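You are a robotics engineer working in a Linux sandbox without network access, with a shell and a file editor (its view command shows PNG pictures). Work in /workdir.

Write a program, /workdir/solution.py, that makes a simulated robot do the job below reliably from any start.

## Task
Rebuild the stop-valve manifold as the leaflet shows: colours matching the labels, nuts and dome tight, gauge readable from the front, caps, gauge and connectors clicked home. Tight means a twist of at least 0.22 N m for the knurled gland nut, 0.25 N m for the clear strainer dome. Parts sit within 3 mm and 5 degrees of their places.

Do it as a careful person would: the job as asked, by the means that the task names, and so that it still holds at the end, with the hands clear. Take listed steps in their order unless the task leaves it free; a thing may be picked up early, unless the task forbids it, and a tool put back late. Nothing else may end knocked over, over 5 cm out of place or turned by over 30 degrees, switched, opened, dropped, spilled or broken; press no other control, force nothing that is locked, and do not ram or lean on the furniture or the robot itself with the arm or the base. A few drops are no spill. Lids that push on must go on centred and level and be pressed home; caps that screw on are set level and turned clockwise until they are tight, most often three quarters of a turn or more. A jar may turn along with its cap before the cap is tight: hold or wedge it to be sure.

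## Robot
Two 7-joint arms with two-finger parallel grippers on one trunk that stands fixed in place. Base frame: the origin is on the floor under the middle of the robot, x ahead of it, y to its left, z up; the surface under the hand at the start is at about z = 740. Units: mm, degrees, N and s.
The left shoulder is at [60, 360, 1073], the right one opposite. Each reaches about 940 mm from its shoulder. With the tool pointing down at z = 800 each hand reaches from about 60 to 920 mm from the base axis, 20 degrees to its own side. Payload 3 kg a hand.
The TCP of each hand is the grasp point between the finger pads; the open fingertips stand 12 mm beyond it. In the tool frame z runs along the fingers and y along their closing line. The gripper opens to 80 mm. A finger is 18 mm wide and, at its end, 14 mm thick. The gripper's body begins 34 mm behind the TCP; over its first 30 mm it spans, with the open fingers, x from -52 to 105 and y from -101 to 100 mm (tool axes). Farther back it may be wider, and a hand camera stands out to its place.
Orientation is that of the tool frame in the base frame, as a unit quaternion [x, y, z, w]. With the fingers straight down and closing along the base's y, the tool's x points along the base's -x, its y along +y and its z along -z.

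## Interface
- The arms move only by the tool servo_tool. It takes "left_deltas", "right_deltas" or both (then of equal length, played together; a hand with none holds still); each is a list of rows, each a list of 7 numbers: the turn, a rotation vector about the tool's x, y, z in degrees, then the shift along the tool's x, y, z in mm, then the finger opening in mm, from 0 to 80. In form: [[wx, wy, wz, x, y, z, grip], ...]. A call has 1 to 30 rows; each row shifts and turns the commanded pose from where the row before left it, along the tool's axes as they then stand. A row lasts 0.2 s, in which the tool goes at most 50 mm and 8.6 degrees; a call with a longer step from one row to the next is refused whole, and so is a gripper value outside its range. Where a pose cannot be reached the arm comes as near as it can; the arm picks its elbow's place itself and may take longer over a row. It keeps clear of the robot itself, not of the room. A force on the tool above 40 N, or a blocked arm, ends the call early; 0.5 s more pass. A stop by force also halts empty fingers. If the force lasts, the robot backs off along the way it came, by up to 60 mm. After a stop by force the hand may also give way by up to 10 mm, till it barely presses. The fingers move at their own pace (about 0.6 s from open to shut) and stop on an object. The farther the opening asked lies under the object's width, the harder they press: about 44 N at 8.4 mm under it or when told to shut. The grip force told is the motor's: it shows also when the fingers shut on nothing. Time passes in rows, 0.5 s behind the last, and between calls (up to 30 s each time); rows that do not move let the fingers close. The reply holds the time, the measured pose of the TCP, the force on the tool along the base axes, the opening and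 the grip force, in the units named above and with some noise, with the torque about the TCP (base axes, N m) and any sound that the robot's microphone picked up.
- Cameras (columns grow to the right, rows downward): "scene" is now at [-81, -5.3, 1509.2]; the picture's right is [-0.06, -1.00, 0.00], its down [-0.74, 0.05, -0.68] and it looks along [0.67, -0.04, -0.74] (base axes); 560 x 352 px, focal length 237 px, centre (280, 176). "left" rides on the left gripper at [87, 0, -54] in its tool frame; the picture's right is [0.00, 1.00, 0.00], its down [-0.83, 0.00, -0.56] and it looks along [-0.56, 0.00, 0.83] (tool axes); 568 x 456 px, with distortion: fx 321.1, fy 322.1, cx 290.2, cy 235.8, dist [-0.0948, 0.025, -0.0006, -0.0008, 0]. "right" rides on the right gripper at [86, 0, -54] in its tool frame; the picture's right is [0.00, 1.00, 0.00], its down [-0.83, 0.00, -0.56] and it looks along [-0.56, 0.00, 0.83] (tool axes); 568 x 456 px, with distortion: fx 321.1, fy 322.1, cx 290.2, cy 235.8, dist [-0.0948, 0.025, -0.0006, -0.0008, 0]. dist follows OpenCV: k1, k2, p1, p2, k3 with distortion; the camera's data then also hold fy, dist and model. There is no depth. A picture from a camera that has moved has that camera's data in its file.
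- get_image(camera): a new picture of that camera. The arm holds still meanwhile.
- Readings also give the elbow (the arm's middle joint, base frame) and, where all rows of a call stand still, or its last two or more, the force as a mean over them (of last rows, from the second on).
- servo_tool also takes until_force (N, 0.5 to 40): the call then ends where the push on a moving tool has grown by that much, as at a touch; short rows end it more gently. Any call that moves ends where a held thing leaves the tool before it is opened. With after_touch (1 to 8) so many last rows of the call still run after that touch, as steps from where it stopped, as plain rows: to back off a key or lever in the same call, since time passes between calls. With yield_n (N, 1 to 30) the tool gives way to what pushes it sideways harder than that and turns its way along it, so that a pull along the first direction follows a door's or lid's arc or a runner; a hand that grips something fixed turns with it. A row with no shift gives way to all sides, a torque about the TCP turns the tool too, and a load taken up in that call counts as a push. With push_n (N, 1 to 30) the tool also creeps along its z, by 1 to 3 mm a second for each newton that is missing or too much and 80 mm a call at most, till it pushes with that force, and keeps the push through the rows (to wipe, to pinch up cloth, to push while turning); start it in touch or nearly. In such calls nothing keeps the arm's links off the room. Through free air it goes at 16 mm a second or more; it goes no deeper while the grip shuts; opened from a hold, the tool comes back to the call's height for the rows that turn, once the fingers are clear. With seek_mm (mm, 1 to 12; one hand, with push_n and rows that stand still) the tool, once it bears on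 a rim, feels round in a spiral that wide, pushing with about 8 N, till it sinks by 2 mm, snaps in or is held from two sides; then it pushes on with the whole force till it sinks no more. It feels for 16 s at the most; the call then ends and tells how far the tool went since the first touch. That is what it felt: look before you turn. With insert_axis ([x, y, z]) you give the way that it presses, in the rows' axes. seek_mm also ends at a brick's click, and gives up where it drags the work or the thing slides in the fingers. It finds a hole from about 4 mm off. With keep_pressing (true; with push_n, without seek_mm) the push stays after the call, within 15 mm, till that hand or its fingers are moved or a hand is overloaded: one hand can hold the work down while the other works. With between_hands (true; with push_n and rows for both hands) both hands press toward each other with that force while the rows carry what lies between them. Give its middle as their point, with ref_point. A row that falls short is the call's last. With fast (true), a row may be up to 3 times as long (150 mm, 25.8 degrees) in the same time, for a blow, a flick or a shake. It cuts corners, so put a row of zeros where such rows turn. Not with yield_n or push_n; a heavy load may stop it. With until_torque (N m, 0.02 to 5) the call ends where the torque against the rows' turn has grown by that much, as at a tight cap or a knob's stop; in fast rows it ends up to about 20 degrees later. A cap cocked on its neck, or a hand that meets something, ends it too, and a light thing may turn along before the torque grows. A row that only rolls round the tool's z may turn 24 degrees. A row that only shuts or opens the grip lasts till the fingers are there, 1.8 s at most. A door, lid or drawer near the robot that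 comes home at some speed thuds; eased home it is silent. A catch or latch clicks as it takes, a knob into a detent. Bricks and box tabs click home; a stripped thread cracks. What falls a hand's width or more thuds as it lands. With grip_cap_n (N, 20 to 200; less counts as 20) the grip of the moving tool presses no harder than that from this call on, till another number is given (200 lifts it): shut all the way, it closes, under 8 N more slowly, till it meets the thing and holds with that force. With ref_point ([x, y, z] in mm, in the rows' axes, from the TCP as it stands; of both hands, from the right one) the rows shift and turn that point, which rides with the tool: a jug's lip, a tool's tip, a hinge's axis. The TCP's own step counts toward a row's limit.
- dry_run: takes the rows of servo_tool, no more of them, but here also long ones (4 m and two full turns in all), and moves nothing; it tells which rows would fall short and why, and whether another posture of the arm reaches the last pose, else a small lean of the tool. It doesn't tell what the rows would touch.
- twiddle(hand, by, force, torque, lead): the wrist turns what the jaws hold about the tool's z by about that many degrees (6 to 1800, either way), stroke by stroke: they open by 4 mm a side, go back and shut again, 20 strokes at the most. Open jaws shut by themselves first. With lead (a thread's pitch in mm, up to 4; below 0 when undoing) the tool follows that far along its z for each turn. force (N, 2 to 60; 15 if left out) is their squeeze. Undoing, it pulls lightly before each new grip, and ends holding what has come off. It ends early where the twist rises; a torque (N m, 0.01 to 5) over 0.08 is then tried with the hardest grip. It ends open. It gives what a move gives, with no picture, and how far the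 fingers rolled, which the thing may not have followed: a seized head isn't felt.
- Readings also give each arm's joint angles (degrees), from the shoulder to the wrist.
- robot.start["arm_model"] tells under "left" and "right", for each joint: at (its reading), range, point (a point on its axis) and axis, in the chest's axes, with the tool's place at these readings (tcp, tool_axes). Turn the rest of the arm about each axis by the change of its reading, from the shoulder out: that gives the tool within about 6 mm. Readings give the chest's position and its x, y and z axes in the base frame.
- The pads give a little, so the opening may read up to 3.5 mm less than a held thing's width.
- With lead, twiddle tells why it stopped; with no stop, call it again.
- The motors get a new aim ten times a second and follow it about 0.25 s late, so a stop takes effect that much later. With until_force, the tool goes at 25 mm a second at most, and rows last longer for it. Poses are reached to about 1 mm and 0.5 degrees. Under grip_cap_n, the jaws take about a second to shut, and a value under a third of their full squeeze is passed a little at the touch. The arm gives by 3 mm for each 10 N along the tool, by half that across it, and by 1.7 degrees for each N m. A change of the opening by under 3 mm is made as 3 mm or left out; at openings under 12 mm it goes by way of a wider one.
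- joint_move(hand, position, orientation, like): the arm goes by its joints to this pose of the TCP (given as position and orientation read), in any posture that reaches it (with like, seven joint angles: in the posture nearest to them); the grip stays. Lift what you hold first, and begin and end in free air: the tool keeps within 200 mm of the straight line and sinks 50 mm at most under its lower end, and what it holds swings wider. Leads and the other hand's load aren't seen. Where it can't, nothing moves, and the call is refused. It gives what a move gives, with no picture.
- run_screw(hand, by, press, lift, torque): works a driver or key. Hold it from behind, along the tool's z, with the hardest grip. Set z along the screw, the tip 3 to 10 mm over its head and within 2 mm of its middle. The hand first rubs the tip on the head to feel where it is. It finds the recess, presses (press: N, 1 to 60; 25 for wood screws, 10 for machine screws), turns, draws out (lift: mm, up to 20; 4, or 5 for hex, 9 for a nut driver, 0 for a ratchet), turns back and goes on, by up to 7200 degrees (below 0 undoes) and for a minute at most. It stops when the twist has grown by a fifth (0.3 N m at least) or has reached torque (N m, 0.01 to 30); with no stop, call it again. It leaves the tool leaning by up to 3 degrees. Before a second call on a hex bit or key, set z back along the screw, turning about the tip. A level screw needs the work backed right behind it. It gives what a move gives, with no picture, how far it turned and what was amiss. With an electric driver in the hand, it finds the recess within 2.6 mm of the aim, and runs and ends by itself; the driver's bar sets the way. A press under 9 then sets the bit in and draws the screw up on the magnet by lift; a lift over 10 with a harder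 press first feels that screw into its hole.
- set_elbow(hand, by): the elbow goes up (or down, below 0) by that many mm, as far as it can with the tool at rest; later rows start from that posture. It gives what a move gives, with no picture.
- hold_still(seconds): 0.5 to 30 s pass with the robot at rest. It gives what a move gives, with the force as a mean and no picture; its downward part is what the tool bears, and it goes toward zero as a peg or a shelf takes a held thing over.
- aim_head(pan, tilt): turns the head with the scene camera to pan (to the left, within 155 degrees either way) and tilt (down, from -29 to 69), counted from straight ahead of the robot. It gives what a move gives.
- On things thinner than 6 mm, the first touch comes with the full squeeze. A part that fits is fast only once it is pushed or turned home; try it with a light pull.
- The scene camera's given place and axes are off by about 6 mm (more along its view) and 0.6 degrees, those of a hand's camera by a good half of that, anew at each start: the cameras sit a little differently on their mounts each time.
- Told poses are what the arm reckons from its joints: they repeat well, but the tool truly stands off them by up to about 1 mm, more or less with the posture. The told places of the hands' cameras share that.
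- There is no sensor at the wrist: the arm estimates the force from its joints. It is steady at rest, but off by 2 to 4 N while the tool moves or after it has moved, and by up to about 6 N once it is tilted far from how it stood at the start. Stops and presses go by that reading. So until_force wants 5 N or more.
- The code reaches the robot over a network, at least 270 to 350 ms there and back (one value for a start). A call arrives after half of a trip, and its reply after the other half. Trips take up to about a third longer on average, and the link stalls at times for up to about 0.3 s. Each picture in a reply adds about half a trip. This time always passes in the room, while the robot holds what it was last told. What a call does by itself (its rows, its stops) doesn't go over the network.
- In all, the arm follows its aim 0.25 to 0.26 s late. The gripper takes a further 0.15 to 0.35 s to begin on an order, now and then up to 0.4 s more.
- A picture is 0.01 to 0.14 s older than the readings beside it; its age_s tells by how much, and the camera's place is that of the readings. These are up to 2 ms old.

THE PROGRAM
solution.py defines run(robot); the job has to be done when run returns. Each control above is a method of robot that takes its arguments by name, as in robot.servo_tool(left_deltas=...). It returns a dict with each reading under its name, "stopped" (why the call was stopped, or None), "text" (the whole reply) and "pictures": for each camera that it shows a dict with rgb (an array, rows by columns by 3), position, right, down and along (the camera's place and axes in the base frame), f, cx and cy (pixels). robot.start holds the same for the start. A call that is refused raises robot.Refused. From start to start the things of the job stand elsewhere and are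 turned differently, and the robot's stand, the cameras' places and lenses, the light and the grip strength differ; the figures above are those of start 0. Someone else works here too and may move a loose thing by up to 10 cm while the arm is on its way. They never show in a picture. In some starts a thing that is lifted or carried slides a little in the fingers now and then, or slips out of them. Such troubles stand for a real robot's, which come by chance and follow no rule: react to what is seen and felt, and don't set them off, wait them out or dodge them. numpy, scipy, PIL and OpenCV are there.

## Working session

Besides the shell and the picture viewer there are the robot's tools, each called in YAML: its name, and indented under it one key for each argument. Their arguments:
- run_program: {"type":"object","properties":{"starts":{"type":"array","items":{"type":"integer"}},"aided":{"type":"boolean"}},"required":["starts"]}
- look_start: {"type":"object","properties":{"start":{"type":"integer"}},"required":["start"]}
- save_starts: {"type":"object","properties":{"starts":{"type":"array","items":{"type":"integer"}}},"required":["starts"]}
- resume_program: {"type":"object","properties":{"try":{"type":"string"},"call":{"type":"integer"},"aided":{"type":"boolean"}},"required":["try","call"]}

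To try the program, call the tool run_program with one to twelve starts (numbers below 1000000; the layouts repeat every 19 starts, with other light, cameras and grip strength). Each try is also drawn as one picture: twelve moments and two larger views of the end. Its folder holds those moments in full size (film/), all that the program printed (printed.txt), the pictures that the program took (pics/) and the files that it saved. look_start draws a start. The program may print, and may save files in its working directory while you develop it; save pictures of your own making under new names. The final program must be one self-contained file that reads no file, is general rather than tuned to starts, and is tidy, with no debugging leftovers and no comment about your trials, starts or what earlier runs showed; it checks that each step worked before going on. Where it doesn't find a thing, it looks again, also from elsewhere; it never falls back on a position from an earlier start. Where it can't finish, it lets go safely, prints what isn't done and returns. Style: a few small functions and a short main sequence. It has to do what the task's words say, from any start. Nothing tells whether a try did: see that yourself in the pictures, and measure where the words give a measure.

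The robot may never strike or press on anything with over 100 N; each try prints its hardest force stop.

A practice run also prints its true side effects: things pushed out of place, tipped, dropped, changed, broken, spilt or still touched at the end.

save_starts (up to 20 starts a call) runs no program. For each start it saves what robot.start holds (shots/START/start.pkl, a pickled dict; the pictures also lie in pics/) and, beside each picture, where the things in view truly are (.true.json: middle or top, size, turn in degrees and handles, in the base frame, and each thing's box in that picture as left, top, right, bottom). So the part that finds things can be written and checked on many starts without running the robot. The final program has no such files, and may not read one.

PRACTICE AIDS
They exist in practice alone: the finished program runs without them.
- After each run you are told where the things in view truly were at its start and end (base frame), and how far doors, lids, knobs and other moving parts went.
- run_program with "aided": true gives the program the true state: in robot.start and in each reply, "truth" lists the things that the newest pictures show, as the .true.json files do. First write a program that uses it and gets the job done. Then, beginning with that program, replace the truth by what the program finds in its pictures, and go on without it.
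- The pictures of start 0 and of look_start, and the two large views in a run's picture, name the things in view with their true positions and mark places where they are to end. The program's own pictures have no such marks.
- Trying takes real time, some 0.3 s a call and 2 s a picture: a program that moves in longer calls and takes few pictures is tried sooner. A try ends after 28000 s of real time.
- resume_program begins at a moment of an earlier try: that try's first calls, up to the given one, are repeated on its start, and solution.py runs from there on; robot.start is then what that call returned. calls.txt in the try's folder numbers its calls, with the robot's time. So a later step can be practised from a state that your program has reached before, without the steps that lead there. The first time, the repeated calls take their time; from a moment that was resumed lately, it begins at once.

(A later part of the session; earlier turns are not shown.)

```bash
cd /workdir && cat runs/016_start13/log.txt | cut -c1-230 | sed -n 120,270p
```

```text
[283]   inhand #91 [-0.5  0.   0. ] 1.8 r 0.37/0.36 #92 [-0.6 -0.   0.2] 2.0 r 0.34/0.35
[283]   port [649.1 -62.3 739.7] vs survey [-1.5 -0.2  1.2]
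[286]     servo_tool {'until_force': 6} [649.3 -61.8 852.2] F [ 1.8 -0.8 -1.1] gap 18.2 stopped in row 5 (right hand): TOUCH
[286]   sink 6 short 5.1 side [-0.2  0.3] yaw 30 tilt 0.0
[287]     servo_tool {'until_force': 16} [649.2 -62.  851.8] F [ 0.5  0.6 -1.1] gap 18.2 stopped in row 6 (right hand): TOUCH
[287]   sink 16 short 14.7 side [-0.3  0.1] yaw 30 tilt -0.3
[290]   INSPECT #93 red cap rise -2.0 rate 0.59 clicked False err [ 0.1  0.7 -0.8]
[290] PLAN blue cap (0, -66) [491.8 -69.6 739.1] lean 0 right yaw 30 tilt 0 h 11 
[294]   seen #94 [492.7 -69.1 737.8] lean 0 spin 0 rate 0.64 last 0.64 err [-0.3 -0.1 -2.8]
[296]   seen #95 [492.3 -69.3 739.5] lean 0 spin 0 rate 0.73 last 0.64 err [-0.7 -0.3 -1.1]
[298]   seen #96 [492.  -69.4 740. ] lean 0 spin 0 rate 0.73 last 0.56 err [-1.  -0.4 -0.5]
[299]   held [ 0.8 -0.  13.8] [-0.   0.1] gap 17.6
[304]   inhand #97 [-0.2  0.   0. ] 1.6 r 0.42/0.43 #98 [-0.  -0.  -0.1] 1.2 r 0.42/0.41
[304]   port [ 648.4 -128.6  739.4] vs survey [-2.2 -0.4  0.9]
[307]     servo_tool {'until_force': 6} [ 649.  -128.3  851.6] F [ 0.6  0.3 -1.6] gap 17.6 stopped in row 6 (right hand): TOUCH
[307]   sink 6 short 4.4 side [-0.2  0. ] yaw 15 tilt -0.2
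[308]     servo_tool {'until_force': 16} [ 648.8 -128.   846.1] F [ 0.   0.2 -2.8] gap 17.6 heard: snap | stopped in row 10 (right hand): TOUCH
[308]   sink 16 short 8.9 side [-0.4  0.3] yaw 14 tilt 0.0
[311]   INSPECT #99 blue cap rise -2.0 rate 0.67 clicked True err [-0.6 -0.6  0.9]
[311] PLAN green cap (0, -132) [ 483.6 -127.5  739.3] lean 0 right yaw 30 tilt 0 h 11 
[315]   seen #100 [ 484.2 -127.2  738.3] lean 0 spin 0 rate 0.64 last 0.64 err [ 0.2 -0.2 -2.3]
[317]   seen #101 [ 484.  -127.2  739.2] lean 0 spin 0 rate 0.69 last 0.59 err [-0.  -0.2 -1.4]
[319]   seen #102 [ 483.7 -127.3  739.7] lean 0 spin 0 rate 0.67 last 0.47 err [-0.3 -0.3 -0.8]
[320]   held [ 0.1  0.  14.3] [-0.1 -0. ] gap 17.6
[325]   inhand #103 [-0.2  0.  -0.1] 1.3 r 0.32/0.32 #104 [-0.2  0.  -0.1] 1.0 r 0.32/0.33
[325]   port [ 647.7 -194.1  739. ] vs survey [-2.9  0.   0.5]
[328]     servo_tool {'until_force': 6} [ 647.5 -194.6  852.8] F [0.3 0.1 0.1] gap 17.6 stopped in row 5 (right hand): TOUCH
[328]   sink 6 short 5.5 side [-0.2 -0.5] yaw 15 tilt 0.1
[329]     servo_tool {'until_force': 16} [ 647.5 -194.2  847.7] F [ 0.  -0.9  3.4] gap 17.6 stopped in row 10 (right hand): TOUCH
[329]   sink 16 short 10.4 side [-0.2 -0.1] yaw 15 tilt 0.3
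[333]   INSPECT #105 green cap rise -1.5 rate 0.61 clicked False err [ 0.7  0.9 -1.5]
[333] PLAN sealing ring (0, 130) [ 720.9 -336.5  740. ] lean 0 right yaw 30 tilt 0 h 11 stage [450. -30. 740.]
[337]   seen #106 [ 721.1 -335.5  739.6] lean 0 spin 0 rate 0.67 last 0.67 err [ 0.1  0.5 -0.5]
[339]   seen #107 [ 721.1 -335.8  739.9] lean 0 spin 0 rate 0.68 last 0.61 err [ 0.1  0.2 -0.1]
[341]   seen #108 [ 721.1 -335.6  739.8] lean 0 spin 0 rate 0.65 last 0.47 err [ 0.1  0.4 -0.3]
[342]   held [ 0.2 22.8 14.2] [ 0.  -0.1] gap 7.3
[346]     servo_tool {'until_force': 5} [465.9 -45.4 752.8] F [ 1.2 -1.1  0.3] gap 7.3 stopped in row 13 (right hand): TOUCH
[346]   sink 5 short -1.4 side [-0.4  0.6] yaw 45 tilt 0.2
[348] PLAN sealing ring (0, 130) [449.6 -29.3 738.7] lean 0 left yaw -45 tilt 0 h 11 stage [430. -30. 740.]
[353]   seen #109 [450.7 -30.1 739.6] lean 0 spin 15 rate 0.70 last 0.70 err [-0.3 -0.1 -0.4]
[355]   seen #110 [450.8 -29.9 739.8] lean 0 spin 15 rate 0.72 last 0.64 err [-0.2  0.1 -0.2]
[357]   seen #111 [450.7 -29.9 740.1] lean 0 spin 15 rate 0.70 last 0.54 err [-0.3  0.1  0. ]
[358]   held [  0.  -22.7  14.8] [-0.4 -0.4] gap 7.0
[361]     servo_tool {'until_force': 5} [445.6 -13.5 754.3] F [ 1.3 -0.7 -0.2] gap 7.0 stopped in row 13 (left hand): TOUCH
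[361]   sink 5 short -0.5 side [-0.4  0.4] yaw -45 tilt 0.4
[363] PLAN sealing ring (0, 130) [429.6 -29.6 739.5] lean 0 left yaw -45 tilt 0 h 11 stage [430. -30. 740.]
[366]   seen #112 [429.4 -29.5 739.8] lean 0 spin 15 rate 0.70 last 0.70 err [ 0.3 -0.5 -0.2]
[368]   seen #113 [429.4 -29.4 739.7] lean 0 spin 15 rate 0.71 last 0.62 err [ 0.4 -0.4 -0.4]
[370]   seen #114 [429.4 -29.2 740. ] lean 0 spin 15 rate 0.69 last 0.53 err [ 0.4 -0.2 -0. ]
[371]   held [  0.2 -22.7  14.5] [ 0.2 -0.3] gap 7.0
[374]     servo_tool {'until_force': 5} [446.6 -14.5 754.1] F [ 0.7 -0.5 -0.8] gap 7.0 stopped in row 13 (left hand): TOUCH
[374]   sink 5 short -0.4 side [ 0.3 -0.4] yaw -45 tilt -0.4
[376] PLAN sealing ring (0, 130) [430.3 -30.4 739.6] lean 0 left yaw -45 tilt 0 h 11 stage [430. -30. 740.]
[379]   seen #115 [430.5 -30.2 739.7] lean 0 spin 16 rate 0.71 last 0.71 err [-0.5 -0.2 -0.3]
[381]   seen #116 [430.6 -30.1 740. ] lean 0 spin 16 rate 0.73 last 0.65 err [-0.4 -0.1 -0.1]
[383]   seen #117 [430.6 -30.1 740.1] lean 0 spin 16 rate 0.72 last 0.57 err [-0.4 -0.1  0.1]
[384]   held [ -0.5 -22.7  13.6] [-0.2 -0.6] gap 7.2
[387]     servo_tool {'until_force': 5} [445.9 -13.8 753.3] F [ 0.6 -0.5  0.5] gap 7.2 stopped in row 13 (left hand): TOUCH
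[387]   sink 5 short -0.3 side [ 0.3 -0.3] yaw -45 tilt 0.6
[389] PLAN sealing ring (0, 130) [430.3 -30.4 739.7] lean 1 left yaw -45 tilt 0 h 11 stage [430. -30. 740.]
[392]   seen #118 [430.5 -29.1 739.5] lean 1 spin 16 rate 0.71 last 0.71 err [ 0.4 -0.1 -0.6]
[394]   seen #119 [430.4 -29.1 739.8] lean 1 spin 16 rate 0.72 last 0.63 err [ 0.3 -0.1 -0.2]
[396]   seen #120 [430.5 -29.1 739.7] lean 1 spin 16 rate 0.72 last 0.59 err [ 0.4 -0.1 -0.3]
[397]   held [ -0.4 -22.7  14. ] [ 0.3 -0.5] gap 7.2
[400]     servo_tool {'until_force': 5} [445.7 -14.6 753.8] F [ 1.6 -1.3 -0.3] gap 7.2 stopped in row 13 (left hand): TOUCH
[400]   sink 5 short -0.2 side [-0.1 -0.9] yaw -45 tilt -0.4
[402] PLAN sealing ring (0, 130) [429.9 -31.  740. ] lean 0 left yaw -45 tilt 0 h 11 stage [430. -30. 740.]
[405]   seen #121 [430.  -29.9 739.7] lean 0 spin 16 rate 0.71 last 0.71 err [-0.  -0.9 -0.4]
[407]   seen #122 [430.1 -29.8 739.6] lean 0 spin 16 rate 0.72 last 0.63 err [ 0.1 -0.8 -0.4]
[409]   seen #123 [430.  -29.7 740. ] lean 0 spin 16 rate 0.72 last 0.59 err [ 0.  -0.7 -0. ]
[410]   held [  0.6 -22.8  13.8] [-0.  -0.2] gap 7.2
[413]     servo_tool {'until_force': 5} [447.1 -14.9 753.6] F [ 0.1 -0.8 -0.4] gap 7.2 stopped in row 12 (left hand): TOUCH
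[413]   sink 5 short -0.2 side [ 0.6 -0.6] yaw -45 tilt -0.0
[415] PRINT not done: sealing ring
[415] PLAN strainer (0, 130) [642.5 222.9 739.3] lean 0 left yaw -45 tilt 0 h 45 
[419]   seen #124 [642.8 223.1 739. ] lean 0 spin 0 rate 0.38 last 0.38 err [ 0.8  0.1 -1.6]
[421]   seen #125 [643.3 222.2 736.6] lean 0 spin 0 rate 0.35 last 0.32 err [ 1.3 -0.8 -4. ]
[423]   seen #126 [642.8 222.9 738.3] lean 0 spin 0 rate 0.35 last 0.30 err [ 0.8 -0.1 -2.3]
[424]   held [ 0.7  0.1 46.6] [-0.  -0.1] gap 25.4
[429]   inhand #127 [ 0.8  0.  -2.6] -1.0 r 0.40/0.65 #128 [ 1.2  0.  -2.2] 0.8 r 0.38/0.54
[429]   port [651.   67.5 740. ] vs survey [ 0.4 -0.4  1.5]
[432]     servo_tool {'until_force': 6} [651.9  66.8 830.9] F [ 1.2 -0.9  1.1] gap 25.4 stopped in row 16 (left hand): TOUCH
[432]   sink 6 short -1.8 side [ 0.4 -0.2] yaw -30 tilt -0.0
[435]   INSPECT #129 strainer rise 0.5 rate 0.63 clicked False err [-0.   0.5 -0.6]
[435] PLAN dome (0, 130) [833.4 195.1 737.8] lean 0 left yaw 0 tilt 0 h 40 
[438]   seen #130 [834.9 195.2 735.7] lean 0 spin 0 rate 0.36 last 0.36 err [ 0.9  0.2 -4. ]
[440]   seen #131 [834.9 195.2 737.3] lean 0 spin 0 rate 0.40 last 0.41 err [ 0.9  0.2 -2.5]
[442]   seen #132 [834.8 195.3 737.8] lean 0 spin 0 rate 0.40 last 0.35 err [ 0.8  0.3 -2. ]
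[443]   held [ 0.5 -0.2 42. ] [-0.2  0.2] gap 46.4
[448]   inhand #133 [ 0.8 -0.  -1.1] 3.1 r 0.36/0.42 #134 [ 1.3  0.  -1.2] 3.6 r 0.38/0.42
[448]   port [650.4  67.3 740.2] vs survey [-0.2 -0.6  1.6]
[451]     servo_tool {'until_force': 6} [651.1  67.1 839.7] F [ 1.7 -1.5  0.8] gap 46.4 stopped in row 26 (left hand): TOUCH
[451]   sink 6 short 3.5 side [ 0.3 -0.2] yaw -30 tilt 0.5
[452]     twiddle {'hand': 'left', 'by': 1440, 'force': 15, 'torque': 0.4, 'lead': 2} [650.5  67.5 834.1] F [ 1.9  0.3 -0.1] gap 70.6 fingers rolled: 1062.0 | stopped: the twist at the wrist rose to the torque asked for
[455]   INSPECT #135 dome rise -2.5 rate 0.34 clicked False err [ 0.4 -0.7  0.4]
[455] PLAN gauge (0, 63) [ 747.9 -217.2  745.9] lean 0 right yaw 105 tilt 5 h 42 
[459]   seen #136 [ 747.1 -215.9  745. ] lean 0 spin -3 rate 0.46 last 0.47 
[461]   seen #137 [ 747.8 -215.8  746.2] lean 0 spin 1 rate 0.53 last 0.49 
[463]   seen #138 [ 747.8 -216.1  746.6] lean 0 spin 1 rate 0.48 last 0.31 
[464]   held [ 4.3  0.1 44.3] [-5.1 -0.1] gap 38.6
[470]   inhand #139 [-0.6  0.  -0.2] -0.4 r 0.30/0.39 #140 [-0.9 -0.   0.2] -0.7 r 0.30/0.41
[470]   port [649.1   0.7 739.7] vs survey [-1.5 -0.2  1.1]
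[473]     servo_tool {'until_force': 6} [649.7   1.5 817.4] F [ 1.1  0.3 -1. ] gap 38.6 stopped in row 12 (right hand): TOUCH
[473]   sink 6 short 0.3 side [0.6 0.5] yaw 104 tilt 5.0
[474]     servo_tool {'until_force': 28} [649.1   1.9 816. ] F [-5.1 -3.5 23. ] gap 38.6 heard: snap
[475]     servo_tool {'until_force': 28} [649.    2.  812.5] F [-3.2 -1.8  1.3] gap 38.7 stopped in row 8 (right hand): the force on the tool passed its limit at 40 N (the readings are from after the stop); the commanded pose is n
[475]   sink 28 short 5.4 side [-0.1  1. ] yaw 104 tilt 5.2
[478]   INSPECT #141 gauge rise 0.5 rate 0.45 clicked True err [-0.9 -0.3  0.9]
[478] PLAN connector (-58, 0) [747.5 -52.3 746.2] lean 0 right yaw 60 tilt 0 h 41 
[481] PRINT connector: the right arm stopped: out of reach; looking for it again
[484] SEARCH connector [747.5 -52.3 770.8]
[492] PRINT not done: connector the right arm stopped: out of reach
[492] PLAN connector (-58, -66) [ 747.3 -102.4  746.4] lean 0 right yaw 135 tilt 5 h 41 
[495]   seen #144 [ 748.3 -102.1  747.2] lean 0 spin 0 rate 0.52 last 0.52 err [ 0.3 -0.1  0.8]
[497]   seen #145 [ 748.1 -102.   746.7] lean 0 spin 0 rate 0.43 last 0.29 err [ 0.1 -0.   0.3]
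[499]   seen #146 [ 748.1 -102.1  746.7] lean 0 spin 0 rate 0.34 last 0.14 err [ 0.1 -0.1  0.3]
[499] PRINT connector: it is not where it was seen; looking for it again
[500] SEARCH connector [ 748.1 -102.   771.3]
[510] PRINT not done: connector the right arm stopped: out of reach
[510] PLAN connector (-58, -132) [ 747.3 -152.3  746.5] lean 0 right yaw -30 tilt 0 h 41 
[513] PRINT connector: the right arm stopped: out of reach; looking for it again
[516] SEARCH connector [ 747.3 -152.3  771.1]
[525] PRINT not done: connector the right arm stopped: out of reach
[527] PRINT calls 527 clock 1504.4 real 1370
```

View /workdir/runs/016_start13/film.png

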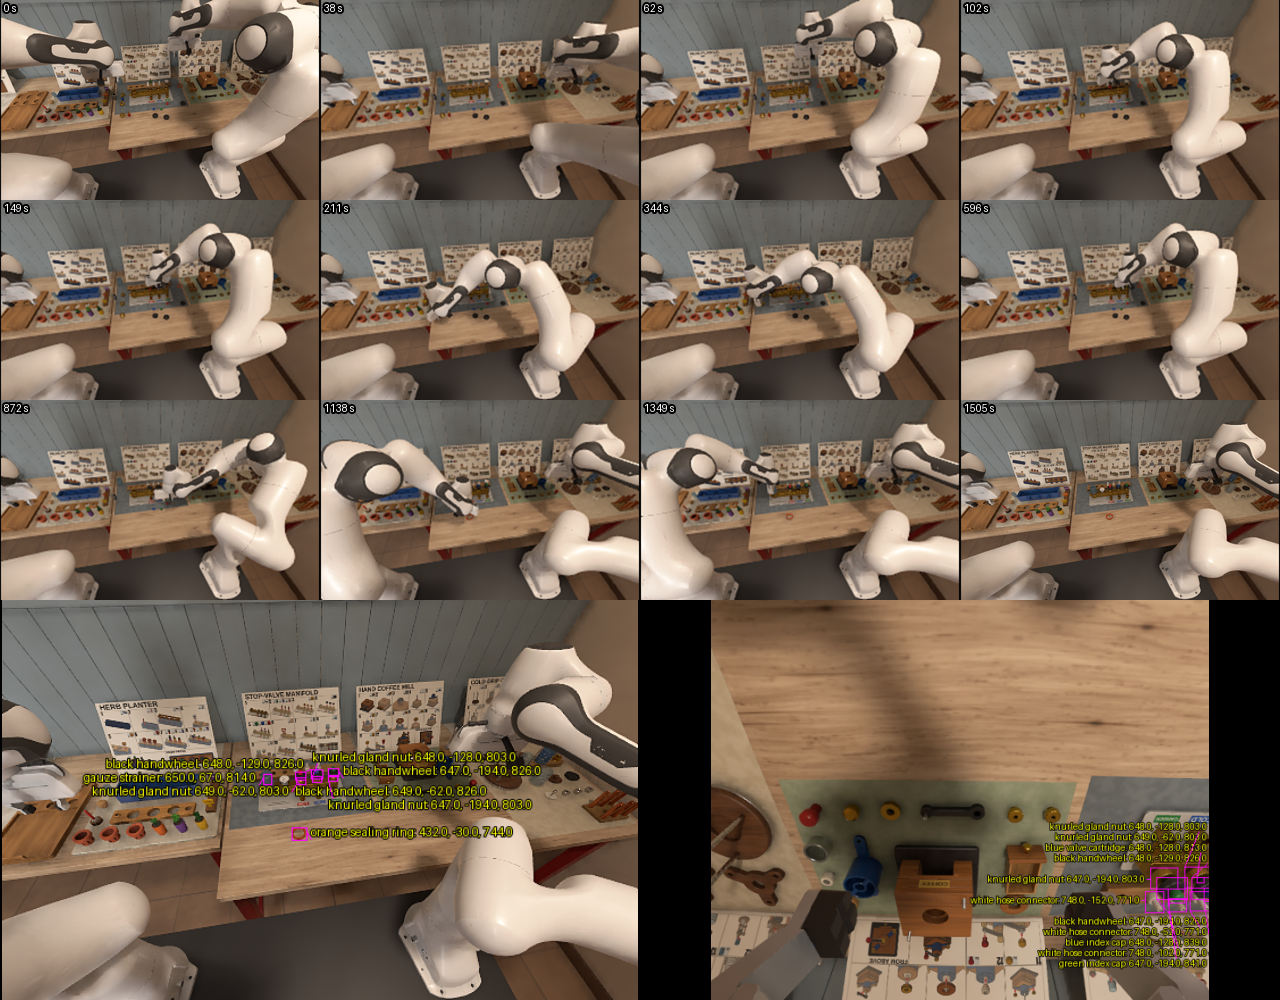

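```bash
cd /workdir && ls pics | head -80; cat e6.py; cat e5.py
```

```text
a.png
b.png
c.png
m1.png
m2.png
W=[[463.0, 113.0, 960.0, 45.0, 0.0], [652.0, -62.0, 960.0, 30.0, 0.0], [628.0, 165.0, 960.0, 45.0, 0.0], [651.0, -128.0, 960.0, 15.0, 0.0], [799.0, -80.0, 960.0, 0.0, 0.0], [650.0, -194.0, 960.0, 15.0, -1.0], [472.0, 162.0, 960.0, 45.0, 0.0], [651.0, -62.0, 960.0, 30.0, 0.0], [651.0, -62.0, 960.0, -8.0, -1.0], [582.0, 167.0, 960.0, 90.0, 0.0], [652.0, -126.0, 960.0, 60.0, 0.0], [392.0, 150.0, 960.0, 60.0, 0.0], [651.0, -194.0, 960.0, 15.0, -1.0], [431.0, -72.0, 960.0, 30.0, 0.0], [429.0, -72.0, 960.0, 13.0, -19.0], [431.0, -74.0, 960.0, 83.0, -19.0], [433.0, -72.0, 960.0, 153.0, -19.0], [431.0, -70.0, 960.0, 223.0, -19.0], [435.0, 9.0, 960.0, 45.0, 0.0], [651.0, -61.0, 960.0, 38.0, 0.0], [514.0, -306.0, 960.0, 0.0, 0.0], [652.0, -128.0, 960.0, 44.0, 0.0], [405.0, -150.0, 960.0, 30.0, 0.0], [652.0, -195.0, 960.0, 59.0, 0.0], [528.0, -183.0, 960.0, 0.0, 0.0], [651.0, -62.0, 960.0, 30.0, 0.0], [491.0, -70.0, 960.0, 30.0, 0.0], [652.0, -128.0, 960.0, 15.0, 0.0], [484.0, -128.0, 960.0, 30.0, 0.0], [651.0, -195.0, 960.0, 15.0, 0.0], [732.0, -356.0, 960.0, 30.0, 0.0], [747.0, -217.0, 960.0, 105.0, 5.0], [651.0, 1.0, 960.0, 104.0, 5.0], [710.0, -52.0, 960.0, 0.0, -6.0], [734.0, -88.0, 960.0, 69.0, -6.0], [748.0, -103.0, 960.0, 135.0, 5.0]]

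def run(robot):
    robot = R(robot); robot.quiet = True; arm = Arm(robot, 'right'); left = Arm(robot, 'left')
    left.go(left.rest); arm.go(arm.rest); out = open('log.txt', 'w')
    for w in W:
        s = None
        for st in arm.route(np.array(w))[1:]: s = arm.go(st)
        r = robot.last
        print(np.round(w), np.round(r['right_joint angles']), np.round(r['right_elbow']), r.get("right joints allow a turn about the tool's z of"), s, file=out, flush=True)
def run(robot):
    print(robot.start['text'])
    print({k: v for k, v in robot.start.items() if k not in ('text', 'pictures', 'arm_model', 'truth')})
```

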